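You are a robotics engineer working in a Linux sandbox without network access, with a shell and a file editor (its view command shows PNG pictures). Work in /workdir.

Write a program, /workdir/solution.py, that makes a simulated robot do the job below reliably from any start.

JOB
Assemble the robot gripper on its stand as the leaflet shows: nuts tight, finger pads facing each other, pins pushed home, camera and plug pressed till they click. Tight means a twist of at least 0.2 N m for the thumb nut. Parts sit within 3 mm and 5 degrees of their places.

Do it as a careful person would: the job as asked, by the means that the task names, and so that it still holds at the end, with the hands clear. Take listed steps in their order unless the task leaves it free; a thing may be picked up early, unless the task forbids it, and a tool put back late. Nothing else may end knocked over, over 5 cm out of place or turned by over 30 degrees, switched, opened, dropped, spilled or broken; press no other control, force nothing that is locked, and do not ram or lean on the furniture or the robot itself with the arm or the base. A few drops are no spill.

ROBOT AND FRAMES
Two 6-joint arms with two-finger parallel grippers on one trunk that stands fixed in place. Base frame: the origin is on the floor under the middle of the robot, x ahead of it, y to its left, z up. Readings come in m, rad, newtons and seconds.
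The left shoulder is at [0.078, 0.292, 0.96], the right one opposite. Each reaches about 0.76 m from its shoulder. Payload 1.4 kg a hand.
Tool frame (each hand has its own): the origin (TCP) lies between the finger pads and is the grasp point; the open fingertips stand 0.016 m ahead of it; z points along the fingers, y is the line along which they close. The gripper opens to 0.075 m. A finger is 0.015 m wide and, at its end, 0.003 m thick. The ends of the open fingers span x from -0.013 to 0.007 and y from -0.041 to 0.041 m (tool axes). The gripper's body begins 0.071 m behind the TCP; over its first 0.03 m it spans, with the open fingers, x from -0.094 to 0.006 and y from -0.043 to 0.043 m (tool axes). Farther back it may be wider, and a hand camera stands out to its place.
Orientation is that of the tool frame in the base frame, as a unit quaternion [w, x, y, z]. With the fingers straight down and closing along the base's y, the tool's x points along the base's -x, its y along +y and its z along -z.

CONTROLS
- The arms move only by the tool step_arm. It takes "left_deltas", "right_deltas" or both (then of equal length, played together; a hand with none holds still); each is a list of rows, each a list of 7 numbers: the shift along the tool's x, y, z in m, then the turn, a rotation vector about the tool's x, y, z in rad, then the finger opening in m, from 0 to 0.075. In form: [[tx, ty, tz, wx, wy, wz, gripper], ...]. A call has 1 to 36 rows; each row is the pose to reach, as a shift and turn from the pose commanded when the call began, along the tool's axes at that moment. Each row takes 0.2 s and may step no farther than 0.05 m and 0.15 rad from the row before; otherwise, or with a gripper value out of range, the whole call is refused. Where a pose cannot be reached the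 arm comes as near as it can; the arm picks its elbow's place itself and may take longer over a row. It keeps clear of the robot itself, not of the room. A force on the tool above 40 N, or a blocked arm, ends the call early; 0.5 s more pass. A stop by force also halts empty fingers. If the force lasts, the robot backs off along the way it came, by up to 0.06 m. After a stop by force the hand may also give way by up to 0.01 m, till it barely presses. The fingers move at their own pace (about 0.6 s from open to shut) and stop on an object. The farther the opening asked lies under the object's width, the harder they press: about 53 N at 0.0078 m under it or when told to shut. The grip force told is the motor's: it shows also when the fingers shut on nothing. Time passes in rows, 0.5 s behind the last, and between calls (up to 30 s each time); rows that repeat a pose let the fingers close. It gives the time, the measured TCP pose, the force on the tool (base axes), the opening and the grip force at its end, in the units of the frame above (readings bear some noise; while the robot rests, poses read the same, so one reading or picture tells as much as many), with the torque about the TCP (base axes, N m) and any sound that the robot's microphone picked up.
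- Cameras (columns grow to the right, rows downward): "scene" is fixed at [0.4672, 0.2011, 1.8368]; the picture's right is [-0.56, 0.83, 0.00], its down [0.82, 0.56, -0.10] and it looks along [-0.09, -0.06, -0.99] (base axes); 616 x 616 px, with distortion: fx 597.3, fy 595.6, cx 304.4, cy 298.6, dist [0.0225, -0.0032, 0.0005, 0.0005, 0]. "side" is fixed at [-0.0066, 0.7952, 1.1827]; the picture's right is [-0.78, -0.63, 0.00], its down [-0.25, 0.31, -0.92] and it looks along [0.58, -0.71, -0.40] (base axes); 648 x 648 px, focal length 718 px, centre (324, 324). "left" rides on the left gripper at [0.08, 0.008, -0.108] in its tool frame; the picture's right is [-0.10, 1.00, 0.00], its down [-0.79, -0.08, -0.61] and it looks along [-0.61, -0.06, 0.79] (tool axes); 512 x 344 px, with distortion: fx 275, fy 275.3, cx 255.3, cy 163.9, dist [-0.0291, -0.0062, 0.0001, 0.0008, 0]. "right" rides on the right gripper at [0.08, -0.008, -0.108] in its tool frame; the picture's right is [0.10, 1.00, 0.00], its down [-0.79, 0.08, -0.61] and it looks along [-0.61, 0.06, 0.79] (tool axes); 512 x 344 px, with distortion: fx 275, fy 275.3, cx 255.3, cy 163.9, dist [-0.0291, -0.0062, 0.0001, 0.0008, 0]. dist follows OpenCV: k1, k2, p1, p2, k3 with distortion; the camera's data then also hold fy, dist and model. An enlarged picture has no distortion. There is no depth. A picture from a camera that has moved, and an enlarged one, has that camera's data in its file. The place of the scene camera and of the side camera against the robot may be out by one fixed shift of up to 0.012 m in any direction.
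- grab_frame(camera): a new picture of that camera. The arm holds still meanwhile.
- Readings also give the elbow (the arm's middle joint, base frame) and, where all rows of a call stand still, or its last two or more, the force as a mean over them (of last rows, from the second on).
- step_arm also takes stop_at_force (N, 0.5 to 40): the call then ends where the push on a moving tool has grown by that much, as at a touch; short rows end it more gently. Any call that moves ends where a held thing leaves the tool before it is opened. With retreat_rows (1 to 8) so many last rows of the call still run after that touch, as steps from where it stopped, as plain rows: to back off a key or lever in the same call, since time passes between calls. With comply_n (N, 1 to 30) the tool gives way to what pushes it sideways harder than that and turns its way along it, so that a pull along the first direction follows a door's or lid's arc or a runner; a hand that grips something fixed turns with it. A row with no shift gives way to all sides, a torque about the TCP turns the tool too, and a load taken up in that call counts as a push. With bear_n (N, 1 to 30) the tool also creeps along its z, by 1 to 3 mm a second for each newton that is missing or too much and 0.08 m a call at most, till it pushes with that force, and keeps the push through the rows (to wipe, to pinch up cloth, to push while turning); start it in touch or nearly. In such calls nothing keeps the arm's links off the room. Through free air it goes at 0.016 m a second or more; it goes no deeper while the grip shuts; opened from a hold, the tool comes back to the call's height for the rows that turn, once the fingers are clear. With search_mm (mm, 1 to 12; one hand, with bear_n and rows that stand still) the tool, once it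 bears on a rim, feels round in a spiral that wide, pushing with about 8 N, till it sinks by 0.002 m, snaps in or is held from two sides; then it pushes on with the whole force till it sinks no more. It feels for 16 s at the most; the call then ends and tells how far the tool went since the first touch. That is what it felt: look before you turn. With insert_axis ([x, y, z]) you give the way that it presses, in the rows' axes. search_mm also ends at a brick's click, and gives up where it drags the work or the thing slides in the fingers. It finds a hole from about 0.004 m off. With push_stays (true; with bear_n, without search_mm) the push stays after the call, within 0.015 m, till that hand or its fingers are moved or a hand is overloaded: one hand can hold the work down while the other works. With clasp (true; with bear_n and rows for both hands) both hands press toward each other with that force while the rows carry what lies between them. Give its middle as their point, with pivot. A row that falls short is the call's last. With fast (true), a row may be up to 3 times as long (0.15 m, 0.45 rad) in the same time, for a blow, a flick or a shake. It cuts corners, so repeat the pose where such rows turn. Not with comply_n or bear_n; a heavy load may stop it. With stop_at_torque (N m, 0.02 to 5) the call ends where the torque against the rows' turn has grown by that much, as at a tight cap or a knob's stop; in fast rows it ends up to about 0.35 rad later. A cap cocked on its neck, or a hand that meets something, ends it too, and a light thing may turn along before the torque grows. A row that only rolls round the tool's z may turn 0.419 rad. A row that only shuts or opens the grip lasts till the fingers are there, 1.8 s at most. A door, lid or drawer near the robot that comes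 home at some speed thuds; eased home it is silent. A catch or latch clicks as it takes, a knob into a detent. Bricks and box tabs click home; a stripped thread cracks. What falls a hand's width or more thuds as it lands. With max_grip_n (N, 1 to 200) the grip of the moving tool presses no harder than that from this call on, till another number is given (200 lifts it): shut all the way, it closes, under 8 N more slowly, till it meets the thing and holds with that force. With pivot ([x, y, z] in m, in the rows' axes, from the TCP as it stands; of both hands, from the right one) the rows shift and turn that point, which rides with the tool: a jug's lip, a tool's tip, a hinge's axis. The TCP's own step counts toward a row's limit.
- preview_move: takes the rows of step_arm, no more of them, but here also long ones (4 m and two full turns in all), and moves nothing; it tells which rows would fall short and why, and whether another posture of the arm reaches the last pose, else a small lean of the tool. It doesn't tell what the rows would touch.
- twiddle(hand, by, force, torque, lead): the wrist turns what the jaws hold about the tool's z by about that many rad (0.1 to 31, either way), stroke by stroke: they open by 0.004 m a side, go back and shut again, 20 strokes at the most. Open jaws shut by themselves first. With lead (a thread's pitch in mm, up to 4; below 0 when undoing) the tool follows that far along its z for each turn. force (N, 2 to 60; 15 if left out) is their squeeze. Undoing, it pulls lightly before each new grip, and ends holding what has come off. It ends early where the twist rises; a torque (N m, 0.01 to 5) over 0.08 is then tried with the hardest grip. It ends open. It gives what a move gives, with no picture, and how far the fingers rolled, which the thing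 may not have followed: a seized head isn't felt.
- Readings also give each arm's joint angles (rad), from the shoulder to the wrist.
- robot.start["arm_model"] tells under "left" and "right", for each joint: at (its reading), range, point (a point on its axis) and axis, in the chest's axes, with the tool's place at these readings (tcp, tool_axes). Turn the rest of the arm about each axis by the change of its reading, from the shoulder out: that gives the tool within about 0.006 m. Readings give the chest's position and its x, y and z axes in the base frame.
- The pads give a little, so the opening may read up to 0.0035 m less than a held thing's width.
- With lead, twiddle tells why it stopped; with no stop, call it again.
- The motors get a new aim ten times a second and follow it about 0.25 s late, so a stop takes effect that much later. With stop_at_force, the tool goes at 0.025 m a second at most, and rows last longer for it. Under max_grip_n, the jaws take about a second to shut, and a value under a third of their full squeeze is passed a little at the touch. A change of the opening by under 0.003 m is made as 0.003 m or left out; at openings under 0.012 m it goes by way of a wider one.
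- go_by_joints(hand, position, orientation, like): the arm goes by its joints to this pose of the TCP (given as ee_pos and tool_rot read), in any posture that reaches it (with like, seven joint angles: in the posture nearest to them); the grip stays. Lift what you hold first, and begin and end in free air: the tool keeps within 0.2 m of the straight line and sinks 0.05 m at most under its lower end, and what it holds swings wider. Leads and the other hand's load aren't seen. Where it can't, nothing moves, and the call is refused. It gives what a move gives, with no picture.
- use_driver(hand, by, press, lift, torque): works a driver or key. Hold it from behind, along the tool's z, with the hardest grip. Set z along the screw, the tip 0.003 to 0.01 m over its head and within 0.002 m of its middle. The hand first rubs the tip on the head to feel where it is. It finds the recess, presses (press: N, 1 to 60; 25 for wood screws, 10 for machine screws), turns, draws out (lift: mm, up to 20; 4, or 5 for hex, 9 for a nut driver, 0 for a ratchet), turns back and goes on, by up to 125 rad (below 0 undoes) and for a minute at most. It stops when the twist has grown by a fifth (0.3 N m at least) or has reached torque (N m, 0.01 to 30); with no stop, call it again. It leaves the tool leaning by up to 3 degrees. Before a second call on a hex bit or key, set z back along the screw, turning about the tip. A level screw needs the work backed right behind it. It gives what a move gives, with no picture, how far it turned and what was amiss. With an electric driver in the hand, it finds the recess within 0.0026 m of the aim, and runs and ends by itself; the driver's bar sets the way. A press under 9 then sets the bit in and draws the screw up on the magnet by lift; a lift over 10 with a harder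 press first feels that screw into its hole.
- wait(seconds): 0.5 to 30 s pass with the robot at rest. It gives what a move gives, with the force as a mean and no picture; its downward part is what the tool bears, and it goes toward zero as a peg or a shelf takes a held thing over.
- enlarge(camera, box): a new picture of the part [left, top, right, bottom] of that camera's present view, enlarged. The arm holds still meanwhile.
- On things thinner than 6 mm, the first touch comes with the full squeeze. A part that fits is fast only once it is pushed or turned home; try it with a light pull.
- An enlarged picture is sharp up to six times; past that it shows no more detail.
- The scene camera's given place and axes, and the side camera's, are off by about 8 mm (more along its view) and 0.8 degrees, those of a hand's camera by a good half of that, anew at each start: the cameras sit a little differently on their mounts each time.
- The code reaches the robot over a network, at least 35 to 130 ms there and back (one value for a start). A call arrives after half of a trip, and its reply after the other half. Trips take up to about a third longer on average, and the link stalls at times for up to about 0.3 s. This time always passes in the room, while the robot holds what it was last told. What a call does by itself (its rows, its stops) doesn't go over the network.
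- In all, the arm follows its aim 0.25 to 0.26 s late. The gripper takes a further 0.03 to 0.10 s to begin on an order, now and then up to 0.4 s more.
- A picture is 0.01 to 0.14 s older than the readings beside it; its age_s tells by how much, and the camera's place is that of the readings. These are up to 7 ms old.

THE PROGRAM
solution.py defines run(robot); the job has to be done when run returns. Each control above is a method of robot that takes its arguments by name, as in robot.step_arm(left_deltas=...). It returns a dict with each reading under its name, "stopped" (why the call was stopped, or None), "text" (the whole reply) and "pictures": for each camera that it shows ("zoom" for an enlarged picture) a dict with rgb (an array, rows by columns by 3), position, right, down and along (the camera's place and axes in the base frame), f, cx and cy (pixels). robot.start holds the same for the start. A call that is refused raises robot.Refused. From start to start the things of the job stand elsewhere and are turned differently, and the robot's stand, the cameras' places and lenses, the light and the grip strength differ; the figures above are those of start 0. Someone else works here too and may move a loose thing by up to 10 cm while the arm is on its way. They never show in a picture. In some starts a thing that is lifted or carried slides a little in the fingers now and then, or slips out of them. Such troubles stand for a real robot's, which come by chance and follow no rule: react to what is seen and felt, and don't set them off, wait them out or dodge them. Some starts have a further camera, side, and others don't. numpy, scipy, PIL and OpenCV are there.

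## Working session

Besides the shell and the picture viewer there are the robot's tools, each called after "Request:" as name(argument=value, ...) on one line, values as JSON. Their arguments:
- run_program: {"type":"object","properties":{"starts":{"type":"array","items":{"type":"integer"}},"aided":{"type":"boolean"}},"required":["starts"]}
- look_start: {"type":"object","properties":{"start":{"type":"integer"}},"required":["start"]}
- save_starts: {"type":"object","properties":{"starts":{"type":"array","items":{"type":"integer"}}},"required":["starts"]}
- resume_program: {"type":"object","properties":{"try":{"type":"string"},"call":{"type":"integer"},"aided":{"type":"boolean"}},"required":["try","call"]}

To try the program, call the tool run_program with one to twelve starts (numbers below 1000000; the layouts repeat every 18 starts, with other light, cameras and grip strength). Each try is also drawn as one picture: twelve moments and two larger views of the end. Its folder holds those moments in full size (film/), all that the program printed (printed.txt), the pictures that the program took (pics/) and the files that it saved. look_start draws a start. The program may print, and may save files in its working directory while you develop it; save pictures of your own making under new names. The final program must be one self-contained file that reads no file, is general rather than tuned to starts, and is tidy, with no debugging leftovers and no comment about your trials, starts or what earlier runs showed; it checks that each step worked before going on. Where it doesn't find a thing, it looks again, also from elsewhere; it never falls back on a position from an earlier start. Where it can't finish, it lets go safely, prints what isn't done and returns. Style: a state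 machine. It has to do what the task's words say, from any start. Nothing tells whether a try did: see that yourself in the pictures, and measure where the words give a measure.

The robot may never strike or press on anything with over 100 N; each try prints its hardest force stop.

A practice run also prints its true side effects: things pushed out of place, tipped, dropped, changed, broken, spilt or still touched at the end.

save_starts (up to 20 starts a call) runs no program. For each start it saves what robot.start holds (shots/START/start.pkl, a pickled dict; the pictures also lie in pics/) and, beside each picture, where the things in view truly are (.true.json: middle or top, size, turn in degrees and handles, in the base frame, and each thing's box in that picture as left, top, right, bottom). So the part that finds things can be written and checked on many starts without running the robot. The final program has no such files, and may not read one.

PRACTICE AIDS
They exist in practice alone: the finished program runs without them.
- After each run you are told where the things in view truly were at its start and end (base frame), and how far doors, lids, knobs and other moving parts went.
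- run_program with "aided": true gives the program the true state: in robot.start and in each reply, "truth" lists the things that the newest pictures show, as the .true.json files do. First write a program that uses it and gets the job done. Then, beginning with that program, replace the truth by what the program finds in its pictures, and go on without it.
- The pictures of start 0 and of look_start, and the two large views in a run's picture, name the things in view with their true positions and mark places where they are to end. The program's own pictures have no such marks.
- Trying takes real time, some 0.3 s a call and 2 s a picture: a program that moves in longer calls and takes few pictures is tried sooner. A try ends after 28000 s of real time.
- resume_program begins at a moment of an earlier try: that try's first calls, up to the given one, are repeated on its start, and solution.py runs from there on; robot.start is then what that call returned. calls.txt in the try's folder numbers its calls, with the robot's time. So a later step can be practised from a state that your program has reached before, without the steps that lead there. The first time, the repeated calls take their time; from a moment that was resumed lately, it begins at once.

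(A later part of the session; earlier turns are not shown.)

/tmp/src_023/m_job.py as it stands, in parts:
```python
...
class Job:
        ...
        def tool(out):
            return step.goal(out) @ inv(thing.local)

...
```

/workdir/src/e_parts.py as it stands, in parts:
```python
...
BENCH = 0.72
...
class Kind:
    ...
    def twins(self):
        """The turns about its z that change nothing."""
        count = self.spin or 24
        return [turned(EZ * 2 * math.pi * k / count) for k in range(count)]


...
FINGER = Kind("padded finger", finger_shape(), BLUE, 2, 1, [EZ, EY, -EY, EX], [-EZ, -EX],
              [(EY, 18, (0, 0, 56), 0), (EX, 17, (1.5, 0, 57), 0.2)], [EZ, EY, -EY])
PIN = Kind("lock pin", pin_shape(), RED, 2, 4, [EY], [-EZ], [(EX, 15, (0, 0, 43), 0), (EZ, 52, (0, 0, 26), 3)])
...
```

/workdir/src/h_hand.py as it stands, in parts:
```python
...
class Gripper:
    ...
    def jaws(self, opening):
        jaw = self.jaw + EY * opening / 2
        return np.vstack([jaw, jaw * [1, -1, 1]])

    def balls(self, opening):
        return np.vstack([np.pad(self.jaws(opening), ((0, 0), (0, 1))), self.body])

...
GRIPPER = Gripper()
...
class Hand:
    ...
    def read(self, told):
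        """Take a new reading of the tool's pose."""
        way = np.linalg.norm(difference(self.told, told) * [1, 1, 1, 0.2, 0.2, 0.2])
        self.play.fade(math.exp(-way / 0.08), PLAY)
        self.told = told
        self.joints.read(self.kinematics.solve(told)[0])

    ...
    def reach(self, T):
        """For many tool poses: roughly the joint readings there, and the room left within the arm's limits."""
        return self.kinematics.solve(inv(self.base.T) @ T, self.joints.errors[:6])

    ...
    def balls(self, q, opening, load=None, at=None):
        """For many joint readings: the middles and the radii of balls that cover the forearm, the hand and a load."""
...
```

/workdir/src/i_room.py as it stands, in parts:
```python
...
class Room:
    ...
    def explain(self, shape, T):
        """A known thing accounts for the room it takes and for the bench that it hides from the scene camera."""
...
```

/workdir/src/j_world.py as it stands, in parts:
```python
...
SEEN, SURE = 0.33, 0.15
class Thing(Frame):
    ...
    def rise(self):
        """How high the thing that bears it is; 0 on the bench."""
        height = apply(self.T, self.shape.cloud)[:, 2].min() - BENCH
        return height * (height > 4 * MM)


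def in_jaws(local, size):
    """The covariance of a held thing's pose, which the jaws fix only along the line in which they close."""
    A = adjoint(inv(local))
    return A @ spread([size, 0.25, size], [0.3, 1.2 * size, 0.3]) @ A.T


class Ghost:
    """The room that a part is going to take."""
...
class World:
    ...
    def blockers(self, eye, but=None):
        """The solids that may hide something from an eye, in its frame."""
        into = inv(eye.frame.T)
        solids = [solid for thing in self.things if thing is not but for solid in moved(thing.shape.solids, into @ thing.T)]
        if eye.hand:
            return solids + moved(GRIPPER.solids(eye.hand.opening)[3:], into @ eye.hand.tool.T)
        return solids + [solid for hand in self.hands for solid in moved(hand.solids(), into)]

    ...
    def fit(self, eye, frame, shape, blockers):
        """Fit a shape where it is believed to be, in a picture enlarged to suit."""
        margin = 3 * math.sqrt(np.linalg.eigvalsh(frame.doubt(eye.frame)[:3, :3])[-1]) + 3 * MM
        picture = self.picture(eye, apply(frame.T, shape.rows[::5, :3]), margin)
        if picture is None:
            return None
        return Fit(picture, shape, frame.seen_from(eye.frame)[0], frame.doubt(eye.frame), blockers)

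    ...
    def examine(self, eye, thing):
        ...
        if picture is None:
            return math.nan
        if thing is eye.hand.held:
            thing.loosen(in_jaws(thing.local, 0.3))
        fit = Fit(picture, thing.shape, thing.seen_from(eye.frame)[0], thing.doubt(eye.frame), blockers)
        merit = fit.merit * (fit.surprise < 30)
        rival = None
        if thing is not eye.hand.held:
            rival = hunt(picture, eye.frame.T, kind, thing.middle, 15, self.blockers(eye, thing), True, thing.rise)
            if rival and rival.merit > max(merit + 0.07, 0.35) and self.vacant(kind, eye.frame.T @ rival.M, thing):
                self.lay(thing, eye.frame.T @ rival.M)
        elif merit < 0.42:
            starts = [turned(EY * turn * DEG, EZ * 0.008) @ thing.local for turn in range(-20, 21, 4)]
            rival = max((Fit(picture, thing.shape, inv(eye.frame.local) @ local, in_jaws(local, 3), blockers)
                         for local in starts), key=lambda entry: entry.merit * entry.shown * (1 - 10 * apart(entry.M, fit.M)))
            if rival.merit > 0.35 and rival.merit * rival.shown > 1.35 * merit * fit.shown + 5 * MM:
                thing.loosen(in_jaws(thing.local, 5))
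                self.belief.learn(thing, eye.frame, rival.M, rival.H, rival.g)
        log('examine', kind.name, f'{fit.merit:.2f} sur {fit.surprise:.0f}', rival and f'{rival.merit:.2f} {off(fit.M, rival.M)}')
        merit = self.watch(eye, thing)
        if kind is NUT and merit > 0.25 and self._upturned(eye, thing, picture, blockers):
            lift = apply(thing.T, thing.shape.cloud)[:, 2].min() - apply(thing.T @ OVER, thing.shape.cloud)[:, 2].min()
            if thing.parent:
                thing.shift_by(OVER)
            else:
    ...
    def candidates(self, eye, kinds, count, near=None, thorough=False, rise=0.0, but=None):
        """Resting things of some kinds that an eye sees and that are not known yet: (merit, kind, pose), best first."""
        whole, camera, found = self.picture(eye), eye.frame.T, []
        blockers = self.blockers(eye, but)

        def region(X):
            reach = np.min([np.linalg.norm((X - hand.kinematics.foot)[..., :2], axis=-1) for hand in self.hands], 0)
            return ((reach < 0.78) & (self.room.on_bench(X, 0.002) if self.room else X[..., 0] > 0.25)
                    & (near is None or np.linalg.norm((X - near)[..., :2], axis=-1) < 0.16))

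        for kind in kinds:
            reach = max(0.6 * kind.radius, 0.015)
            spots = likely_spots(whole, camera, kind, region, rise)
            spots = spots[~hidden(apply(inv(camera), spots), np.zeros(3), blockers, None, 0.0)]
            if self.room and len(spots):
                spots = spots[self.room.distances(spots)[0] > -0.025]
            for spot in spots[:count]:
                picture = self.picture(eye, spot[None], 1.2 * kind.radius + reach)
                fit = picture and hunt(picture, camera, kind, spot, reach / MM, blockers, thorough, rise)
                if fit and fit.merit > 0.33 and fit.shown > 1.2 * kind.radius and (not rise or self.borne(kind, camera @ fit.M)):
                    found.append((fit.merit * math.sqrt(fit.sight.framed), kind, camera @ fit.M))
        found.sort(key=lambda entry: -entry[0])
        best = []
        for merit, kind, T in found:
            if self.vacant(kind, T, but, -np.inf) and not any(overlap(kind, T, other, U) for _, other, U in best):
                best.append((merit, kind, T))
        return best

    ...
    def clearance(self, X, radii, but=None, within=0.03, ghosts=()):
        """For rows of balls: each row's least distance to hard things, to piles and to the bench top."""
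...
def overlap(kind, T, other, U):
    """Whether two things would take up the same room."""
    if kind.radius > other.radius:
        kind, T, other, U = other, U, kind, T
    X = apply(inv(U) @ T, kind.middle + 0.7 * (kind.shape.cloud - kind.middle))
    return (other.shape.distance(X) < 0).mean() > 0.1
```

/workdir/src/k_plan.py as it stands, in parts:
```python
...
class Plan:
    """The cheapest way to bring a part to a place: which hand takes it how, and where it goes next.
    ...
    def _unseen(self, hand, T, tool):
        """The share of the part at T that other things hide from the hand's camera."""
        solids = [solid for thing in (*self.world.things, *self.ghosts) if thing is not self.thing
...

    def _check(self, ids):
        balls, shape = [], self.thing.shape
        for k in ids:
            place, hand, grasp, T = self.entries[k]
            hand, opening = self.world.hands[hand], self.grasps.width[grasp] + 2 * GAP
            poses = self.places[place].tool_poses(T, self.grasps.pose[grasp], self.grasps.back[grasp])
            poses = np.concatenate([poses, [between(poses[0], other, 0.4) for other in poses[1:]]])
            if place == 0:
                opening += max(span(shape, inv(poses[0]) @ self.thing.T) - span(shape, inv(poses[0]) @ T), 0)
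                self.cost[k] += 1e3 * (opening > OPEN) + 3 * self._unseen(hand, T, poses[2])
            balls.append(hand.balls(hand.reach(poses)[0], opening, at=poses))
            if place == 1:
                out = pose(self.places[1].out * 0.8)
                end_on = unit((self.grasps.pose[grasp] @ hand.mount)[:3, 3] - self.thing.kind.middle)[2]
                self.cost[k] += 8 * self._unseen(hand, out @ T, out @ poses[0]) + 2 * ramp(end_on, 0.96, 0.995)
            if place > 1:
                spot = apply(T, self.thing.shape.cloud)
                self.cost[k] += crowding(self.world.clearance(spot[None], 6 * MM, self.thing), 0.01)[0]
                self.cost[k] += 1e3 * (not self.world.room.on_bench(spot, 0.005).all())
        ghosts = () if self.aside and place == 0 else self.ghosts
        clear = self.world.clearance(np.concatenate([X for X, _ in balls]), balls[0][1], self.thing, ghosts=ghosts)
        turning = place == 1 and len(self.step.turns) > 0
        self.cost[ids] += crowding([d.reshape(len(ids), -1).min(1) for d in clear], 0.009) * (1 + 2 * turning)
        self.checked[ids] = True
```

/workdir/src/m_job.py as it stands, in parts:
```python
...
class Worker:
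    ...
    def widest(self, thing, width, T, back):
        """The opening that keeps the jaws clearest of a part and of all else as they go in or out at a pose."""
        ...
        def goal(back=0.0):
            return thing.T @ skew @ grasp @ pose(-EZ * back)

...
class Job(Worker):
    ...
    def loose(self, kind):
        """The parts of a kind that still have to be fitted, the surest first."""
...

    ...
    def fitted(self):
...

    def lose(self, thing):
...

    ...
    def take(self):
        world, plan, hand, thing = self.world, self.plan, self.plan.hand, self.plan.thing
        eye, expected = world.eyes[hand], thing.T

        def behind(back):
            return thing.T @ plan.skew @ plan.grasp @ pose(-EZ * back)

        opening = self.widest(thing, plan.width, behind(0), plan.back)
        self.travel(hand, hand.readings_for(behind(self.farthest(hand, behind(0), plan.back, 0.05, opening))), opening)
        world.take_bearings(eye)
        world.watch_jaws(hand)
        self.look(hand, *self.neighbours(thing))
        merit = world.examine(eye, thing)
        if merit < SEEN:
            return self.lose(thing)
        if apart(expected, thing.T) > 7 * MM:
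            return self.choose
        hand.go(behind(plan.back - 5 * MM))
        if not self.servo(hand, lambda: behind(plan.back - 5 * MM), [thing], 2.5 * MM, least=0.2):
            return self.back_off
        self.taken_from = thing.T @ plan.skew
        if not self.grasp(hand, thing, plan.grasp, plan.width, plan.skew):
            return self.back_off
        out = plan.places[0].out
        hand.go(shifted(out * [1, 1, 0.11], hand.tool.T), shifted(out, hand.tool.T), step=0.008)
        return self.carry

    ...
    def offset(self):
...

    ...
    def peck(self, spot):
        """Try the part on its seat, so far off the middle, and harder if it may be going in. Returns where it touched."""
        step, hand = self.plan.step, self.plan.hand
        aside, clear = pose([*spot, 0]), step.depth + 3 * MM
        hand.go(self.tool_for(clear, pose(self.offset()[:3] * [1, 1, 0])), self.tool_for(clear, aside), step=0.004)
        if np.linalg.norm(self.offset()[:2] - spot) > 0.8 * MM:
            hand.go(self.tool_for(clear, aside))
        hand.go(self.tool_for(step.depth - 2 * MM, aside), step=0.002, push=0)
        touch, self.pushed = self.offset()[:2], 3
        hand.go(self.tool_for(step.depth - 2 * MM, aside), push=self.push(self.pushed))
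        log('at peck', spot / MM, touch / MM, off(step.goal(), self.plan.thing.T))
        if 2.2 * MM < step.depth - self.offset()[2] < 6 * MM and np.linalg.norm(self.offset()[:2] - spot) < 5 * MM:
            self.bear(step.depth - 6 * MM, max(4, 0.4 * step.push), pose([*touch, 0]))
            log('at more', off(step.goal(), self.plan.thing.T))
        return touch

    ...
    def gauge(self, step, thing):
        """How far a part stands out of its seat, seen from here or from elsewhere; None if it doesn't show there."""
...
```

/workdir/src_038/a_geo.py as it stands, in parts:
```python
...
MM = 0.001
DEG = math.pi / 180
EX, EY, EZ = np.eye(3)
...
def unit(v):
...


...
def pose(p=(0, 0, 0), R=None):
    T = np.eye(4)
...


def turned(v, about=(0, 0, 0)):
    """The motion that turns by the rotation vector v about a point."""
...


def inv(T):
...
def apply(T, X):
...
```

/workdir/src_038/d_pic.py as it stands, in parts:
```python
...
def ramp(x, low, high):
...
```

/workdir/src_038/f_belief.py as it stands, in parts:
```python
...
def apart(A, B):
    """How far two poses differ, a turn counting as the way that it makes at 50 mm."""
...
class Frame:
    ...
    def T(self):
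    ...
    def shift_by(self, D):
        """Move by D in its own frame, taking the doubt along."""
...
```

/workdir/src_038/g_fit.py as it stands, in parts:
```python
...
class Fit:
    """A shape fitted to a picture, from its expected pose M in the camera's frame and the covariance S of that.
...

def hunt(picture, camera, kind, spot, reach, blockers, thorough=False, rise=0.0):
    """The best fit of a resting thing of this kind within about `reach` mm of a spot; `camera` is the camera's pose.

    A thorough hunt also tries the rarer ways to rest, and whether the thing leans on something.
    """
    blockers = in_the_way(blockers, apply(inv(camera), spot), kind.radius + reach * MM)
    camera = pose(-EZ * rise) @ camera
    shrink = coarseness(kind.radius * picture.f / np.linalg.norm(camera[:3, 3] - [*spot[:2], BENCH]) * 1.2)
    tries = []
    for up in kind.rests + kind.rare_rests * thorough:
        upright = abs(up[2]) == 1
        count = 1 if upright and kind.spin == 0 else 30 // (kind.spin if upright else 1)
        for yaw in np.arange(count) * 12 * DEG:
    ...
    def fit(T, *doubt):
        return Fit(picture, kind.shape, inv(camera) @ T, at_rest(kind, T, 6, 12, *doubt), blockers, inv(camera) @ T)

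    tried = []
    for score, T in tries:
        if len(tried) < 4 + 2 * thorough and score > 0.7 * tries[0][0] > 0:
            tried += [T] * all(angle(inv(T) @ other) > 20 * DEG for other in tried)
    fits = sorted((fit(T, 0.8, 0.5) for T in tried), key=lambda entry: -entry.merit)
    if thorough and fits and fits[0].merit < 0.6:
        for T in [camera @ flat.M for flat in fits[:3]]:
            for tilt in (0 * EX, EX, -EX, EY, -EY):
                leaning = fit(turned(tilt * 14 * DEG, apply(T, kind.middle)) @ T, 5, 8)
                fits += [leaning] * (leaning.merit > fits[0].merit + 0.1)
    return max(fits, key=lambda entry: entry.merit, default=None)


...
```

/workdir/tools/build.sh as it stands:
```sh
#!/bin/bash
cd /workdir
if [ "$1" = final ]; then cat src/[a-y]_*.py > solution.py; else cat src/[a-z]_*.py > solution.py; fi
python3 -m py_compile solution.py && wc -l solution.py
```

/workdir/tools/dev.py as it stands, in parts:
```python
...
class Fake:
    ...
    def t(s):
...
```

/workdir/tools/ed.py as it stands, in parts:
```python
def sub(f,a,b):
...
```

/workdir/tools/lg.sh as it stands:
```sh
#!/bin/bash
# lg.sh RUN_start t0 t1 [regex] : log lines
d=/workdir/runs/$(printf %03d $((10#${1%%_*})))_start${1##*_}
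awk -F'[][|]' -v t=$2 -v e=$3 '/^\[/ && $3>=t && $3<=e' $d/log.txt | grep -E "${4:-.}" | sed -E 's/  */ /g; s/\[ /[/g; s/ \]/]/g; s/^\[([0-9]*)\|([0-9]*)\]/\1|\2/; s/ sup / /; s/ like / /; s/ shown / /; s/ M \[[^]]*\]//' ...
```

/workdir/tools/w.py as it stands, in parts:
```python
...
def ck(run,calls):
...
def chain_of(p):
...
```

```bash
cd /workdir; W=200 tools/lg.sh 39_59 438 526 | grep -v 'scene [^p]' | head -50; W=170 tools/lg.sh 39_59 2944 3453 'STATE|at |heard|seat|PLAN' | cut -c1-200 | head -90
```

```text
229|438 examine lock pin 0.62 sur 1 None
229|438 fit#114 left pin7 0.65 0.93 78 sur 1 z2.7 d [0.5 0.8 0. 0.1 -0.4 0.] sd 2.2 1.6
229|438 STATE set_down
229|438 route 5 0.8
230|444 mv l 17 [247.2 256.7 -82.4 -24.5 -0.2 -65.9 0.] F [-0.1, 0.3, 1.2] o 14.1 59.8 
231|445 examine lock pin 0.83 sur 0 None
231|445 fit#115 left pin7 0.90 0.88 80 sur 0 z2.7 d [-0. 0.1 0.2 -0.2 -0.1 -0.] sd 1.1 1.0
232|446 fit#116 left body2 0.76 0.95 642 sur 1 z1.5 d [-0.4 -0.4 -0.1 0.2 -0.1 -0.2] sd 6.4 0.8
233|447 fit#117 left plate3 0.91 1.00 110 sur 2 z2.7 d [0. 0.4 -0.3 -0. -0.1 -0.1] sd 0.8 0.3
233|447 fit#118 left pin7 0.90 0.89 80 sur 0 z2.7 d [0. 0. 0.1 -0.1 -0. 0.] sd 0.7 0.8
233|447 servo [9.9 -1.7 23.2 0. -0.4 0.]
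234|448 mv l 2 [10.9 -2.1 23.4 0. -0.2 0.3 0.] F [1.1, 0.3, 1.1] o 14.1 59.7 
235|449 mv l 1 [1. 0.8 1.7 -0.1 -0.2 0.5 0.] F [-0.6, 1.1, 2.1] o 14.1 59.8 
236|450 fit#119 left pin7 0.83 0.91 80 sur 0 z3.8 d [-0. 0.1 0.1 -0.1 -0. 0.] sd 0.6 0.7
236|450 servo [-0.5 0.8 -0. 0. -0.4 -0.1]
237|452 mv l 2 [5.5 3.8 5.2 -0.6 0.6 0.2 0.] F [-2.1, 0.5, 9.0] o 14.1 59.6 
237|452 down [-1.6 0.6 1.7 -0.3 -0.2 -0.4]
238|453 mv l 3 [-2.4 -2.2 -2.5 0.4 -0.3 -0.1 55.1] F [-1.9, 0.9, 3.1] o 44.8 0.1 STOP stopped in row 2 (left hand): the force on the tool passed its limit at 40 N (the readings are from after the stop
239|454 go_by_joints l 0 {'hand': 'left', 'position': [0.3126, 0.3263, 0.7385], 'orientation': [0.12800524832277407, -0.4770195582028377, 0.8630353851762033, 0.10600434626729725], 'like': [-0.042, 0.4
239|454 MISHAP stopped in row 2 (left hand): the force on the tool passed its limit at 40 N (the readings are from after the stop); the commanded pose is now the measured one
239|454 STATE recover
240|455 mv l 6 [0.2 -4.2 -51.4 0.5 -0.7 -0.3 55.1] F [0.1, 0.5, -1.5] o 55.5 0.0 stops so far: 1, the hardest at 40 N
240|456 STATE choose
243|459 fit#122 scene plate3 0.87 0.90 576 sur 0 z5.9 d [-0. 0. 0.1 -0. -0.1 0.] sd 0.5 0.2
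246|463 fit#125 scene pin6 0.79 0.83 146 sur 0 z5.9 d [0. 0. 0. -0. 0. 0.1] sd 0.6 0.5
248|466 fit#129 scene plug11 0.56 0.75 108 sur 0 z5.9 d [0. -0. -0. -0. -0. -0.] sd 0.7 0.7
250|525 PLAN spacer plate left 1.8 True take [0.01 -0.168 -0.986] leave [-0.003 -0.174 -0.985] [0.484 0.078 0.762]
250|525 STATE take
250|525 route 4 2.7
1463|2944 PLAN wrist camera left 2.7 True take [-0.005 -0.342 -0.94] leave [0.346 -0.003 -0.938] [0.428 0.079 0.784]
1463|2944 STATE take
1464|2949 mv r 30 [346.3 278.1 -208.5 -10.6 10.5 -164.7 75.] F [1.6, 2.1, 0.4] o 74.9 0.0 stops so far: 2, the hardest at 40 N
1465|2952 mv l 14 [222.1 44.3 -29.7 12.1 9.8 101.4 75.] F [0.0, 1.0, -0.7] o 74.9 0.1 stops so far: 2, the hardest at 40 N
1466|2955 mv l 15 [-212.9 -160.6 231.6 18.4 -7.2 88.1 75.] F [2.1, -2.7, 0.8] o 74.9 0.1 stops so far: 2, the hardest at 40 N
1469|2959 mv l 3 [-1.6 2. 58.4 -0.2 0.1 -0.2 75.] F [-1.3, 2.3, 2.4] o 74.9 0.1 stops so far: 2, the hardest at 40 N
1471|2961 mv l 4 [-0.8 -0. 28.2 -0.2 0.1 -0.4 75.] F [-1.1, 2.1, 1.0] o 74.9 0.1 stops so far: 2, the hardest at 40 N
1473|2962 mv l 1 [3.1 -1.5 4.3 0.5 0.1 0.2 75.] F [3.4, -2.6, -0.3] o 74.9 0.0 stops so far: 2, the hardest at 40 N
1474|2962 mv l 1 [-2.7 2. -5.7 -0.5 -0.5 0.1 75.] F [4.4, -5.0, -2.2] o 74.9 0.0 stops so far: 2, the hardest at 40 N
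1475|2963 mv l 1 [-0.7 -2.2 0.6 -0.1 0.3 -0.1 75.] F [1.8, -1.9, 0.4] o 74.9 0.1 stops so far: 2, the hardest at 40 N
1476|2964 mv l 1 [0.7 2.8 -2.4 -0.1 -0. -0.2 75.] F [2.7, -1.4, -1.4] o 74.9 0.1 stops so far: 2, the hardest at 40 N
1478|2965 mv l 1 [-1.5 -1.3 0.7 0. 0.1 0.4 75.] F [0.4, -0.6, -0.8] o 74.9 0.0 stops so far: 2, the hardest at 40 N
1479|2965 mv l 1 [1.2 2.2 -1.3 0.1 -0.4 -0.4 75.] F [3.7, -3.2, -1.7] o 74.9 0.0 stops so far: 2, the hardest at 40 N
1480|2966 mv l 1 [6.5 -1.8 6.5 0.5 0.5 -0.4 75.] F [2.2, -2.4, -0.3] o 74.9 0.0 stops so far: 2, the hardest at 40 N
1481|2967 mv l 1 [-2.6 1.1 -1.5 -0.3 0.2 0.2 75.] F [-1.0, -1.1, 0.0] o 74.9 0.0 stops so far: 2, the hardest at 40 N
1483|2969 mv l 3 [0.4 -0.5 -0.1 -0. -0. -0. 0.] F [0.04, -0.81, 0.65] o 51.3 60.1 stops so far: 2, the hardest at 40 N
1484|2970 mv l 5 [-16. 2.1 -38.2 -0.5 -0.5 0.1 0.] F [-1.1, 0.6, -0.7] o 51.3 60.2 stops so far: 2, the hardest at 40 N
1484|2970 STATE carry
1485|2971 STATE bring
1486|2976 mv l 16 [126.9 39.5 -92.5 -32.5 -0.1 -85. 0.] F [3.2, -1.1, -1.3] o 51.3 59.6 stops so far: 2, the hardest at 40 N
1495|2982 STATE enter
1496|2983 mv l 2 [9.8 -1.9 12.8 -0. 0.3 1. 0.] F [0.6, -0.4, 0.2] o 51.3 59.4 stops so far: 2, the hardest at 40 N
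1504|2989 mv l 2 [-1.5 -0.1 0.2 0.4 0.4 -0.2 0.] F [-2.0, 1.5, 0.0] o 51.3 60.5 stops so far: 2, the hardest at 40 N
1505|2990 mv l 1 [-0.6 -0.7 -0.3 -0.3 -0.2 -0. 0.] F [-1.9, 1.0, -0.4] o 51.3 59.5 stops so far: 2, the hardest at 40 N
1506|2991 mv l 2 [1.6 2.7 5.4 0.3 0.2 -0.2 0.] F [0.6, -0.2, -0.4] o 51.3 59.8 stops so far: 2, the hardest at 40 N
1507|2993 mv l 1 [8.1 2.7 4.5 -0.6 1.6 0.2 0.] F [2.6, -2.1, -0.1] o 51.3 59.9 stops so far: 2, the hardest at 40 N
1507|2993 at peck [0. 0.] [0.508 -0.275] [-0. -0.9 4.6 -0. -0.2 0.1]
1508|2999 mv l 8 [31.2 8. 16.5 -2.4 5.1 1.3 0.] F [-0.7, 1.4, 10.0] o 51.3 59.3 stops so far: 2, the hardest at 40 N
1508|2999 at more [-0.3 -1.3 1.1 0. 0.3 0.3]
1509|3002 mv l 4 [-36. -9.1 -18.8 2.9 -6.6 -1.5 0.] F [-1.6, 1.3, 2.4] o 51.3 59.5 stops so far: 2, the hardest at 40 N
1509|3002 at ease [-0.4 0.1 2.7 -0.1 -0.2 0.1]
1509|3002 STATE press
1510|3004 mv l 1 [4.9 -0.9 1.9 -0.4 0.3 0.4 0.] F [-1.3, 1.1, 4.7] o 51.3 59.5 stops so far: 2, the hardest at 40 N
1510|3004 at [-0.1 0.3 2.4 0.1 -0.1 -0.]
1511|3009 mv l 6 [19.1 6.8 8.9 -1.4 3.5 0.4 0.] F [-5.1, 3.0, 7.5] o 51.3 59.7 stops so far: 2, the hardest at 40 N
1511|3009 at 6 [-0.1 -0.8 0.9 -0. -0.2 0.1]
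1512|3014 mv l 6 [17.2 6.9 8. -1.4 3.4 0.8 0.] F [-3.2, 1.7, 12.0] o 51.3 60.1 stops so far: 2, the hardest at 40 N
1512|3014 at 12 [-1. -0.9 0.7 -0.1 0.2 0.1]
1513|3019 mv l 6 [17.8 4.6 9.3 -0.8 3.3 0.4 0.] F [-4.6, 3.4, 16.4] o 51.3 59.6 stops so far: 2, the hardest at 40 N
1513|3019 at 17 [-0.2 -2.2 -0.4 -0.2 0.2 0.1]
1514|3024 mv l 6 [15.6 8.4 9.1 -1.3 3.3 -0. 0.] F [-3.7, 0.6, 21.8] o 51.3 59.8 stops so far: 2, the hardest at 40 N
1514|3024 at 23 [-0.4 -2.9 -1.6 -0.1 -0. -0.]
1515|3029 mv l 6 [18.8 8.1 8.5 -1.9 3.7 0.5 0.] F [-5.9, 1.5, 25.4] o 51.3 59.8 stops so far: 2, the hardest at 40 N
1515|3029 at 28 [-2.3 -6.1 -6.4 -1.1 0.6 -0.]
1516|3036 mv l 8 [-85.7 -27.6 -68.8 7.6 -18.3 -2.6 0.] F [2.0, -1.2, -0.8] o 51.3 60.2 stops so far: 2, the hardest at 40 N
1516|3036 at ease [0.2 0.4 3.2 0.2 -0.3 -0.1]
1517|3043 mv l 5 [20.4 4.1 11.1 -1.6 3.4 0.7 0.] F [-2.7, 0.9, 6.8] o 51.3 60.5 stops so far: 2, the hardest at 40 N
1518|3054 mv l 12 [-1.8 2. -3.5 1.4 -1.2 -0.7 0.] F [4.9, -1.2, 2.8] o 51.3 60.2 stops so far: 2, the hardest at 40 N
1519|3059 mv l 6 [23.4 7.1 11.2 -3.2 5.3 1.4 0.] F [-2.7, 1.0, 10.5] o 51.3 59.3 stops so far: 2, the hardest at 40 N
1519|3060 at 10 [-1.1 -1.3 0.7 0. 0.3 0.3]
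1520|3065 mv l 6 [14.8 5.8 9.7 -0.6 3. 0.3 0.] F [-3.5, 1.8, 16.3] o 51.3 60.0 stops so far: 2, the hardest at 40 N
1520|3065 at 16 [-0.8 -1.3 -0.3 0.1 0. 0.3]
1521|3072 mv l 6 [19.8 7.5 8.6 -1.6 3.9 0.5 0.] F [-6.9, 2.1, 20.4] o 51.3 59.9 stops so far: 2, the hardest at 40 N
1521|3072 at 21 [-1.5 -2.8 -1.4 -0.3 0.3 0.2]
1522|3079 mv l 6 [14.8 4.8 9.4 -1. 2.8 0.3 0.] F [-6.0, 2.4, 24.9] o 51.3 60.2 stops so far: 2, the hardest at 40 N
1522|3079 at 27 [-2.7 -5.4 -5.9 -0.7 0.4 0.3]
1523|3085 mv l 6 [13.4 4.9 4.3 -1. 2.6 0.3 0.] F [-6.4, 1.5, 26.1] o 51.3 59.8 stops so far: 2, the hardest at 40 N
1523|3085 at 32 [-4.2 -7.9 -8. -1.2 0.8 0.3]
1524|3092 mv l 9 [-90. -28.3 -73.4 7.6 -19.4 -2.6 0.] F [-3.8, 2.6, -0.8] o 51.3 59.9 stops so far: 2, the hardest at 40 N
1524|3092 at ease [0. 0.2 2.8 0.1 -0.4 -0.1]
1525|3097 mv l 5 [18.7 4.6 11.5 -1.6 3.1 0.6 0.] F [-3.3, 2.1, 6.5] o 51.3 60.1 stops so far: 2, the hardest at 40 N
1526|3108 mv l 12 [-2. 1.8 -3.4 1.4 -1.3 -0.8 0.] F [3.1, -1.0, 4.8] o 51.3 59.6 stops so far: 2, the hardest at 40 N
1527|3115 mv l 7 [26.9 8.6 12.2 -3.5 6. 1.5 0.] F [-2.0, 1.0, 11.1] o 51.3 59.9 stops so far: 2, the hardest at 40 N
1527|3115 at 11 [-1.3 -1.3 0.5 0. 0.3 0.4]
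1528|3123 mv l 7 [17.2 6.1 11.1 -0.7 3.4 0.4 0.] F [-7.1, 3.2, 17.5] o 51.3 59.8 stops so far: 2, the hardest at 40 N
1528|3123 at 18 [-1.6 -1.5 -0.6 -0.2 0.4 0.4]
1529|3130 mv l 7 [20.1 7. 10.3 -1.5 3.8 0.5 0.] F [-7.5, 3.3, 22.6] o 51.3 60.3 stops so far: 2, the hardest at 40 N
1529|3130 at 24 [-2. -3.3 -2.2 -0.3 0.3 0.3]
1530|3136 mv l 7 [20.9 7.9 9.7 -1.7 4.1 0.5 0.] F [-6.4, 1.9, 26.4] o 51.3 59.8 stops so far: 2, the hardest at 40 N
1530|3136 at 30 [-4. -7.4 -8.2 -1.2 0.8 0.3]
1531|3142 mv l 7 [11.1 3.5 6.1 -0.6 2.1 0.1 0.] F [-9.5, 3.2, 30.4] o 51.3 59.7 stops so far: 2, the hardest at 40 N
1531|3142 at 36 [-4.5 -8.2 -9. -1.2 0.8 0.3]
1532|3149 mv l 10 [-96.9 -29.9 -83.9 8.3 -21.2 -2.7 0.] F [-4.1, 2.4, 0.3] o 51.3 59.7 stops so far: 2, the hardest at 40 N
1532|3149 at ease [0.5 0.3 2.5 0.5 -0.3 0.]
1532|3149 STATE release
1533|3151 mv l 3 [0.2 0.1 0.9 0. -0.2 -0.1 75.] F [-0.29, 0.2, 0.33] o 74.9 0.0 stops so far: 2, the hardest at 40 N
1534|3152 mv l 5 [-3.5 -4. -42.4 0.2 -1.2 -0. 75.] F [2.4, -0.1, -0.9] o 74.9 0.1 stops so far: 2, the hardest at 40 N
1534|3152 STATE check
1542|3157 seat [0.1 -0.1 1.1 0.1 -0. 0.2] 0.34283466349161457
1542|3157 STATE regrip
1542|3158 PLAN regrip left 4.5 [0.347 -0.003 -0.938]
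1543|3159 mv l 1 [5.3 -0.2 4.4 -0.4 2.2 0.1 75.] F [-4.3, 2.5, -0.7] o 74.9 0.0 stops so far: 2, the hardest at 40 N
1554|3166 mv l 1 [1.4 5.6 1.8 -0.8 0.2 -0.2 75.] F [-1.1, 0.2, -1.1] o 74.9 0.1 stops so far: 2, the hardest at 40 N
1556|3167 mv l 5 [-3.5 -1. 33.8 0.6 -0.3 0. 75.] F [0.3, -1.9, -0.1] o 74.9 0.0 stops so far: 2, the hardest at 40 N
1558|3169 mv l 1 [-0.1 -0.3 3.4 0.1 0.1 -0. 75.] F [-1.9, -0.5, 2.0] o 74.9 0.2 stops so far: 2, the hardest at 40 N
1559|3171 mv l 1 [5.4 -0.3 0.7 -0.7 0.5 0.7 75.] F [2.7, -1.6, 2.1] o 74.9 0.0 stops so far: 2, the hardest at 40 N
1560|3173 mv l 1 [-0.9 -2. -0.4 0.5 0.1 -0.2 75.] F [1.2, -0.8, 1.0] o 74.9 0.0 stops so far: 2, the hardest at 40 N
1561|3174 mv l 1 [1.5 1.4 1.7 -0.4 -0.1 -0. 75.] F [-2.2, 1.5, 3.1] o 74.9 0.1 stops so far: 2, the hardest at 40 N
1563|3177 mv l 1 [0.5 1.5 0.8 0.3 0.4 -0. 75.] F [-1.9, 0.4, 3.9] o 74.9 0.0 stops so far: 2, the hardest at 40 N
1564|3179 mv l 1 [3. -0.5 -0.1 -0.1 0.5 -0.1 75.] F [0.1, 0.2, 3.2] o 74.9 0.0 stops so far: 2, the hardest at 40 N
```

```bash
cd /workdir; for s in 59 64 65; do echo == $s; grep -B3 -A2 'heard.*pop' runs/039_start$s/log.txt | grep -v fit# | sed -e 's/stops so far.*N//; s/ M \[[^]]*\]//; s/  */ /g' | cut -c1-220; done
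```

```text
== 59
[1577|3218] at 23 [-2.2 -3.2 -2.9 -0.6 0.8 -0.4]
[1578|3223] mv l 6 [15.7 5.1 8.1 -0.9 3.1 0.2 0. ] F [-0.3, 0.5, 26.7] o 51.3 60.1 heard: snap 
[1578|3223] at 28 [-3.5 -7.8 -9.5 -1.4 1.1 -0.6]
[1579|3229] mv l 8 [-78.4 -24.8 -62.8 6.5 -16.6 -2.1 0. ] F [-5.5, 1.6, -0.8] o 51.3 59.7 heard: pop 
[1579|3229] at ease [ 0.1 -0.6 1. 0. -0.1 -0.4]
[1580|3234] mv l 5 [20.3 6.2 11. -1.8 3.8 0.8 0. ] F [0.6, -1.4, 6.4] o 51.3 59.6 
--
[1637|3389] at 12 [ 0.1 -1. -0.8 -0.4 0.2 -0.3]
[1638|3395] mv l 6 [14.4 5.9 6.1 -0.9 2.5 0.2 0. ] F [-4.8, 2.3, 17.0] o 51.3 59.3 heard: snap 
[1638|3395] at 17 [-0.4 -2.2 -2.5 -0.2 -0.1 -0.3]
[1639|3401] mv l 6 [-49.1 -18.4 -31.4 3.9 -9.5 -1.1 0. ] F [-2.2, 1.2, 4.5] o 51.3 59.4 heard: pop 
[1639|3401] at ease [ 0.4 -0. 0.2 0.2 -0.2 -0.2]
[1640|3406] mv l 5 [15.2 5.4 7.5 -1.1 2.8 0.4 0. ] F [0.5, 1.2, 10.6] o 51.3 59.8 
== 64
[1119|2043] at 17 [-1.8 -3.7 -2.5 -0.6 0.2 0.1]
[1120|2050] mv l 6 [23. 10.5 13.7 -2.2 4.3 1.3 0. ] F [-1.3, 3.2, 19.8] o 51.3 55.8 heard: snap
[1120|2050] at 23 [-1.4 -4.7 -4.6 -1.1 0.3 0. ]
[1121|2057] mv l 7 [-89.1 -32.4 -64.9 8.6 -16.6 -5.8 0. ] F [3.7, -4.2, -1.6] o 51.3 56.5 heard: pop
[1121|2057] at ease [-0. -0.3 1.7 0.3 -0.2 -0. ]
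[1122|2062] mv l 5 [25.8 8.6 10.9 -1.9 4.2 1.8 0. ] F [-0.6, 0.5, 4.9] o 51.3 56.0 
== 65
[1452|2685] at 17 [-1.3 -2.8 -0. -0.7 0. -0.1]
[1453|2690] mv l 6 [21.2 3.7 9.5 -1. 4.2 0.6 0. ] F [-3.4, -0.6, 22.6] o 51.3 52.5 heard: snap
[1453|2690] at 23 [-3. -6. -2.5 -1. 0.3 0.1]
[1454|2695] mv l 7 [-87.2 -12.6 -58.7 3.7 -18.3 -2.8 0. ] F [4.2, -2.1, -2.0] o 51.3 51.8 heard: pop
[1454|2695] at ease [-0.2 0.1 2.5 0.1 0.2 0.1]
[1455|2699] mv l 5 [22.3 6.3 8.8 -0.6 4.1 0.4 0. ] F [-5.6, 1.1, 6.4] o 51.3 52.4 
```

```bash
cd /workdir; cp -r src src_039; cat > /tmp/e.py <<'EOF'
exec(open('/workdir/tools/ed.py').read())
# A: jaws clear both while holding and when open
sub('k_plan', """            balls.append(hand.balls(hand.reach(poses)[0], opening, at=poses))
            if place == 1:
                out = pose(self.places[1].out * 0.8)
                end_on = unit((self.grasps.pose[grasp] @ hand.mount)[:3, 3] - self.thing.kind.middle)[2]
                self.cost[k] += 8 * self._unseen(hand, out @ T, out @ poses[0]) + 2 * ramp(end_on, 0.96, 0.995)
""", """            X, radii = hand.balls(hand.reach(poses)[0], opening, at=poses)
            shut = hand.balls(hand.reach(poses[:2])[0], self.grasps.width[grasp] - MM, at=poses[:2])[0]
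            balls.append(np.concatenate([X, shut]))
            if place == 1:
                out, camera = pose(self.places[1].out * 0.8), (poses[0] @ hand.mount)[:3, 3]
                end_on, below = unit(apply(inv(T), camera) - self.thing.kind.middle)[2], camera[2] < T[2, 3]
                self.cost[k] += 8 * self._unseen(hand, out @ T, out @ poses[0]) + 2 * ramp(end_on, 0.96, 0.995) + 2 * below
""")
sub('k_plan', "clear = self.world.clearance(np.concatenate([X for X, _ in balls]), balls[0][1], self.thing, ghosts=ghosts)",
 "clear = self.world.clearance(np.concatenate(balls), radii, self.thing, ghosts=ghosts)")
# B
sub('m_job', """        if 2.2 * MM < step.depth - self.offset()[2] < 6 * MM and np.linalg.norm(self.offset()[:2] - spot) < 5 * MM:
""", """        sunk = step.depth - self.offset()[2]
        if (step.clicks or sunk > 2.2 * MM) and sunk < 6 * MM and np.linalg.norm(self.offset()[:2] - spot) < 5 * MM:
""")
# C
sub('j_world', """        return height * (height > 4 * MM)
""", """        return height * (height > 4 * MM)

    def align(self, T):
        \"\"\"Of the poses that look the same, take the one nearest to T. Returns the turn that this took.\"\"\"
        D = inv(self.T) @ T
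        turn, step = math.atan2(D[1, 0] - D[0, 1], D[0, 0] + D[1, 1]), 2 * math.pi / (self.kind.spin or 360)
        twin = turned(EZ * round(turn / step) * step)
        self.shift_by(twin)
        return twin
""")
sub('m_job', """            return self.lose(thing)
        if apart(expected, thing.T) > 7 * MM:
""", """            return self.lose(thing)
        thing.align(expected)
        if apart(expected, thing.T) > 7 * MM:
""")
sub('g_fit', """def hunt(picture, camera, kind, spot, reach, blockers, thorough=False, rise=0.0):""", """def hunt(picture, camera, kind, spot, reach, blockers, thorough=False, rise=0.0, lean=False):""")
sub('g_fit', """    A thorough hunt also tries the rarer ways to rest, and whether the thing leans on something.
""", """    A thorough hunt also tries the rarer ways to rest; with `lean` the thing may lean on something.
""")
sub('g_fit', "    if thorough and fits and fits[0].merit < 0.6:", "    if lean and fits and fits[0].merit < 0.6:")
sub('g_fit', "                fits += [leaning] * (leaning.merit > fits[0].merit + 0.1)\n",
"""                foot = apply(camera @ leaning.M, kind.shape.cloud)[:, 2].min()
                fits += [leaning] * bool(leaning.merit > fits[0].merit + 0.1 and foot > BENCH - 3 * MM)
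""")
sub('j_world', """            rival = hunt(picture, eye.frame.T, kind, thing.middle, 15, self.blockers(eye, thing), True, thing.rise)
""", """            lean = min(self.clearance(apply(thing.T, thing.shape.cloud)[None], 0.0, thing)[:2]) < 0.01
            rival = hunt(picture, eye.frame.T, kind, thing.middle, 15, self.blockers(eye, thing), True, thing.rise, lean)
""")
sub('j_world', "hunt(picture, camera, kind, spot, reach / MM, blockers, thorough, rise)", "hunt(picture, camera, kind, spot, reach / MM, blockers, thorough, rise, thorough)")
# D
sub('j_world', """        elif merit < 0.42:
            starts = [turned(EY * turn * DEG, EZ * 0.008) @ thing.local for turn in range(-20, 21, 4)]
            rival = max((Fit(picture, thing.shape, inv(eye.frame.local) @ local, in_jaws(local, 3), blockers)
                         for local in starts), key=lambda entry: entry.merit * entry.shown * (1 - 10 * apart(entry.M, fit.M)))
            if rival.merit > 0.35 and rival.merit * rival.shown > 1.35 * merit * fit.shown + 5 * MM:
""", """        else:
            starts = [pose(way * 7 * MM) @ thing.local for way in (EX, -EX, EZ, -EZ)]
            starts += [turned(EY * turn * DEG, EZ * 0.008) @ thing.local for turn in range(-20, 21, 4) if merit < 0.42]
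            rival = max((Fit(picture, thing.shape, inv(eye.frame.local) @ local, in_jaws(local, 3), blockers)
                         for local in starts), key=lambda entry: entry.merit * entry.shown * (1 - 10 * apart(entry.M, fit.M)))
            if rival.merit > max(merit + 0.1, 0.35) and rival.merit * rival.shown > 1.2 * merit * fit.shown + 5 * MM:
""")
EOF
cat tools/ed.py; python3 /tmp/e.py; grep -n "twin" src/m_job.py
```

```text
def sub(f,a,b):
    f='/workdir/src/'+f;s=open(f).read(); assert s.count(a)>=1,(f,a); open(f,'w').write(s.replace(a,b,1))
def between(f,a,b,new):
    f='/workdir/src/'+f;s=open(f).read(); i=s.index(a); j=s.index(b,i) if b else len(s); open(f,'w').write(s[:i]+new+s[j:])
437:        twin = min(thing.kind.twins(), key=lambda twin: apart(plan.end @ twin, step.goal()))
438:        thing.shift_by(twin)
439:        plan.grasp, plan.end, self.taken_from = inv(twin) @ plan.grasp, step.goal(), self.taken_from @ twinTraceback (most recent call last):
  File "/tmp/e.py", line 3, in <module>
    sub('k_plan', """            balls.append(hand.balls(hand.reach(poses)[0], opening, at=poses))
    ~~~^^^^^^^^^^^^^^^^^^^^^^^^^^^^^^^^^^^^^^^^^^^^^^^^^^^^^^^^^^^^^^^^^^^^^^^^^^^^^^^^^^^^^^^^^^^
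                if place == 1:
                ^^^^^^^^^^^^^^
    ...<9 lines>...
                    self.cost[k] += 8 * self._unseen(hand, out @ T, out @ poses[0]) + 2 * ramp(end_on, 0.96, 0.995) + 2 * below
                    ^^^^^^^^^^^^^^^^^^^^^^^^^^^^^^^^^^^^^^^^^^^^^^^^^^^^^^^^^^^^^^^^^^^^^^^^^^^^^^^^^^^^^^^^^^^^^^^^^^^^^^^^^^^
    """)
    ^^^^
  File "<string>", line 2, in sub
FileNotFoundError: [Errno 2] No such file or directory: '/workdir/src/k_plan'
```

```bash
cd /workdir; cat > tools/ed.py <<'EOF'
def _f(f): return '/workdir/src/'+f+('' if f.endswith('.py') else '.py')
def sub(f,a,b):
    f=_f(f);s=open(f).read(); assert s.count(a)>=1,(f,a); open(f,'w').write(s.replace(a,b,1))
def between(f,a,b,new):
    f=_f(f);s=open(f).read(); i=s.index(a); j=s.index(b,i) if b else len(s); open(f,'w').write(s[:i]+new+s[j:])
EOF
python3 - <<'EOF'
s=open('/tmp/e.py').read()
i=s.index('# A:');j=s.index('# B')
s=s[:i]+'''
sub('k_plan', """                out = pose(self.places[1].out * 0.8)
                end_on = unit((self.grasps.pose[grasp] @ hand.mount)[:3, 3] - self.thing.kind.middle)[2]
                self.cost[k] += 8 * self._unseen(hand, out @ T, out @ poses[0]) + 2 * ramp(end_on, 0.96, 0.995)
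""", """                self.cost[k] += self._at_seat(hand, T, poses[0], self.grasps.width[grasp])
""")
sub('k_plan', """    def _check(self, ids):
""", """    def _at_seat(self, hand, T, tool, width):
        \\"\\"\\"What it costs if the camera sees the part poorly as it goes in, or if the jaws would pinch another too.\\"\\"\\"
        out, camera = pose(self.places[1].out * 0.8), (tool @ hand.mount)[:3, 3]
        end_on, from_below = unit(apply(inv(T), camera) - self.thing.kind.middle)[2], camera[2] < T[2, 3]
        pinched = self.world.clearance(apply(tool, GRIPPER.jaws(width - MM))[None], 0.0, self.thing, ghosts=self.ghosts)[0][0] < 0
        return 8 * self._unseen(hand, out @ T, out @ tool) + 2 * ramp(end_on, 0.96, 0.995) + 2 * from_below + 1e3 * pinched

    def _check(self, ids):
""")
'''+s[j:]+'''
sub('m_job', """        twin = min(thing.kind.twins(), key=lambda twin: apart(plan.end @ twin, step.goal()))
        thing.shift_by(twin)
""", """        twin = thing.align(thing.T @ inv(plan.end) @ step.goal())
""")
sub('m_job', "    def widest(self, thing, width, T, back):", "    def widest(self, thing, width, T, back, spare=(5, 7, 11, 16, 22, 30, 40)):")
sub('m_job', "np.array([5, 7, 11, 16, 22, 30, 40]) * MM", "np.array(spare) * MM")
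sub('m_job', "hand.opening + MM, hand.tool.T, back), push=0)", "hand.opening + MM, hand.tool.T, back, (5, 7, 11, 16, 22)), push=0)")
# E
sub('j_world', """        thing.trust += (merit - 0.42) * min(fit.shown / (3 * thing.kind.radius), 1) * (1 if eye.hand else 0.3)
""", """        thing.trust += (merit - 0.42) * min(fit.shown / (3 * thing.kind.radius), 1) * (1 if eye.hand else 0.3)
        thing.trust = min(thing.trust, FITTED) if thing.fitted else thing.trust
""")
sub('j_world', "SEEN, SURE = 0.33, 0.15", "SEEN, SURE, FITTED = 0.33, 0.15, 1.3")
sub('j_world', "        return not any(overlap(kind, T, other.kind, other.T) for other in self.things if other is not but and other.trust > trust)",
"""        return not any(overlap(kind, T, other.kind, other.T) for other in self.things
                       if other is not but and (other.fitted or other.trust > trust))""")
sub('m_job', "        step.thing, thing.fitted, self.banned = thing, True, []", "        step.thing, thing.fitted, thing.trust, self.banned = thing, True, FITTED, []")
sub('m_job', """        if not todo:
            return self.finish
""", """        if not todo:
            return self.finish
        if todo[0].kind in (FINGER, PIN) and any(thing.kind is FINGER and thing.trust < 0 for thing in self.fitted()):
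            return self.check_fingers
""")
sub('m_job', """    def check_bench(self):
""", """    def check_fingers(self):
        \\"\\"\\"Till they are pinned the fingers stand loose in their seats, so look again at one that has not shown lately.\\"\\"\\"
        for step in self.steps:
            if step.done and step.kind is FINGER and step.thing.trust < 0:
                if self.gauge(step, step.thing) is None:
                    step.thing.fitted, step.out = False, step.depth
                    return self.lose(step.thing)
                step.thing.trust = FITTED
        return self.choose

    def check_bench(self):
""")
'''
open('/tmp/e.py','w').write(s)
EOF
python3 /tmp/e.py; tools/build.sh; cat tools/plans.py | head -30; cat exp.py; cat tools/exp_whole.py
```

```text
2898 solution.py
import sys; sys.path.insert(0,'/workdir/tools')
def log(*a): pass
exec(open('/workdir/tools/dev.py').read())
src=open('/workdir/src/z_dev.py').read();exec(src[src.index('def upgrade'):src.index('def run(')])
for run in sys.argv[1:]:
    run,_,k=run.partition('@')
    fs=sorted(glob.glob(f'/workdir/runs/{run}/ck_*'),key=lambda f:int(f.split('ck_')[1].split('_')[0]))
    job=upgrade(load(fs[int(k or 0)]),None);w=job.world;out=[]
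    [w.room.explain(t.shape,t.T) for t in w.things if t.trust>SURE]
    todo=[s for s in job.steps if not s.done]
    for i,step in enumerate(todo):
        if i and todo[i-1].kind is step.kind: continue
        for t in job.loose(step.kind):
            t0=time.time();p=Plan(w,t,step,(),[Ghost(b.kind,b.goal()) for b in todo[:i]])
            out.append(f"{t.kind.name.split()[-1][:4]} {p.total:.0f}"+('' if p.total==np.inf else f"{p.hand.name[0]}{'' if p.final else '~'}{'w33' if t.kind is PLUG and p.width>.03 else ''}")+(f"({time.time()-t0:.0f}s)" if time.time()-t0>4 else ''))
    print(run,'; '.join(out),flush=True)
job=Job(robot)
DEV['until']=lambda j,s: j.mishaps>8 or DEV['calls']>2200 or time.time()-DEV['t0']>5000
job.work(job.find_stand)
save_state(job,'end')
job=Job(robot)
DEV['until']=lambda j,s: j.mishaps>8 or DEV['calls']>2200 or time.time()-DEV['t0']>5000
job.work(job.find_stand)
save_state(job,'end')
```

```bash
cd /workdir; export OMP_NUM_THREADS=1; nproc; for s in 54 55 57 59 60 61 64 65 67 68 69 71; do python3 tools/plans.py 039_start$s@1 > /tmp/p_$s.txt 2>&1 & done; wait; cat /tmp/p_*.txt; cat > /tmp/t.py <<'EOF'
exec(open('/workdir/tools/w.py').read())
job=ck('39_65',713);w=job.world
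[w.room.explain(t.shape,t.T) for t in w.things if t.trust>SURE]
st=[s for s in job.steps if not s.done][0]
p=Plan(w,job.loose(FINGER)[0],st);chain_of(p)
EOF
python3 /tmp/t.py
```

```text
1
039_start54 plat 2l; brac 2l; body 0l; nut 7l(14s); nut 1l(22s); fing inf(45s); fing 15l~; pin 3l; pin 3l; came 14l~(24s); plug 18r(17s)
039_start55 plat 3l; brac 2r; body 0l; nut 7r~(40s); nut 11r~(40s); fing 0l; fing 4l(4s); pin 3r; pin 3r; came 19l~(25s); plug 6r
039_start57 brac 3r(4s); body 1l; nut 4l(14s); nut 8r~(24s); fing 16l~(5s); fing 5l(5s); pin 3r; pin 3r; came 6l~(11s); plug 5l
039_start59 plat 2l; brac 8r~(7s); body 0l; nut 6r~(43s); nut 1l(24s); fing 2l; fing 5l~(9s); pin 12r~(14s); pin 3l; came 13l~(21s); plug 10r~(7s)
039_start60 plat 2r; brac 2r; body 7l~(23s); nut 3l(49s); nut 3l(12s); fing 0r; fing 5r; pin 3r; pin 3r; came 18l~(25s); plug 17r~w33(18s)
039_start61 plat 2l; brac 13r~(6s); body 0l; nut 8r~(26s); nut 3l(29s); fing 1l; fing 1l; pin 3r; pin 3l; came 6r~(8s); plug 6r(8s)
039_start64 plat 2l; brac 2r; body 0l; nut 2l(12s); nut 2l(30s); fing 5l~(8s); fing 6l(9s); pin 12r~(24s); pin 4r; came 15l~(23s); plug 5l
039_start65 brac 8r~(6s); body 0l; nut 4l(31s); nut 4l(7s); fing 0l; fing 6l~(7s); pin 8l; pin 3l; came 15l~(14s); plug 17r~w33(16s)
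039_start67 plat 2l; brac 5l; body 0l; nut 3l(20s); nut 2l(20s); fing 2l(5s); fing 0l; pin 3l; pin 6r; came 20l~(30s); plug 14l~(47s)
039_start68 plat 2l; brac 2l; body 0l; nut 2l(25s); nut 2l(20s); fing 0l; fing 0l; pin 3r; pin 8r~(14s); came 16l~(30s); plug 10r~(21s)
039_start69 plat 2r; brac 2r; body 0l; nut 6r~(46s); nut 2l(12s); fing 0l; fing 0l; pin 8r~(13s); pin 3r; came 19l~(20s); plug 9l~(29s)
039_start71 plat 2r; brac 2r(4s); body 1l; nut inf(31s); nut 17r~(30s); fing 1r; fing 1l; pin 2r; pin 8r(14s); came 11r~(17s); plug 12r~(22s)
total 14.9
   pl0 left cost 13.6 g 1.3 z [ 0.59 -0.5  -0.64] room 0.45 hard 0.8 gripper body pile 141.0 top 48.8 at [0.628 0.21  0.72 ] up [ 0. -0.  1.]
   pl1 left cost 1.3 g 1.3 z [ 0.77 -0.02 -0.64] room 0.48 hard 5.4 padded finger pile 141.0 top 159.2 at [0.537 0.156 0.83 ] up [ 0. -0.  1.]
```

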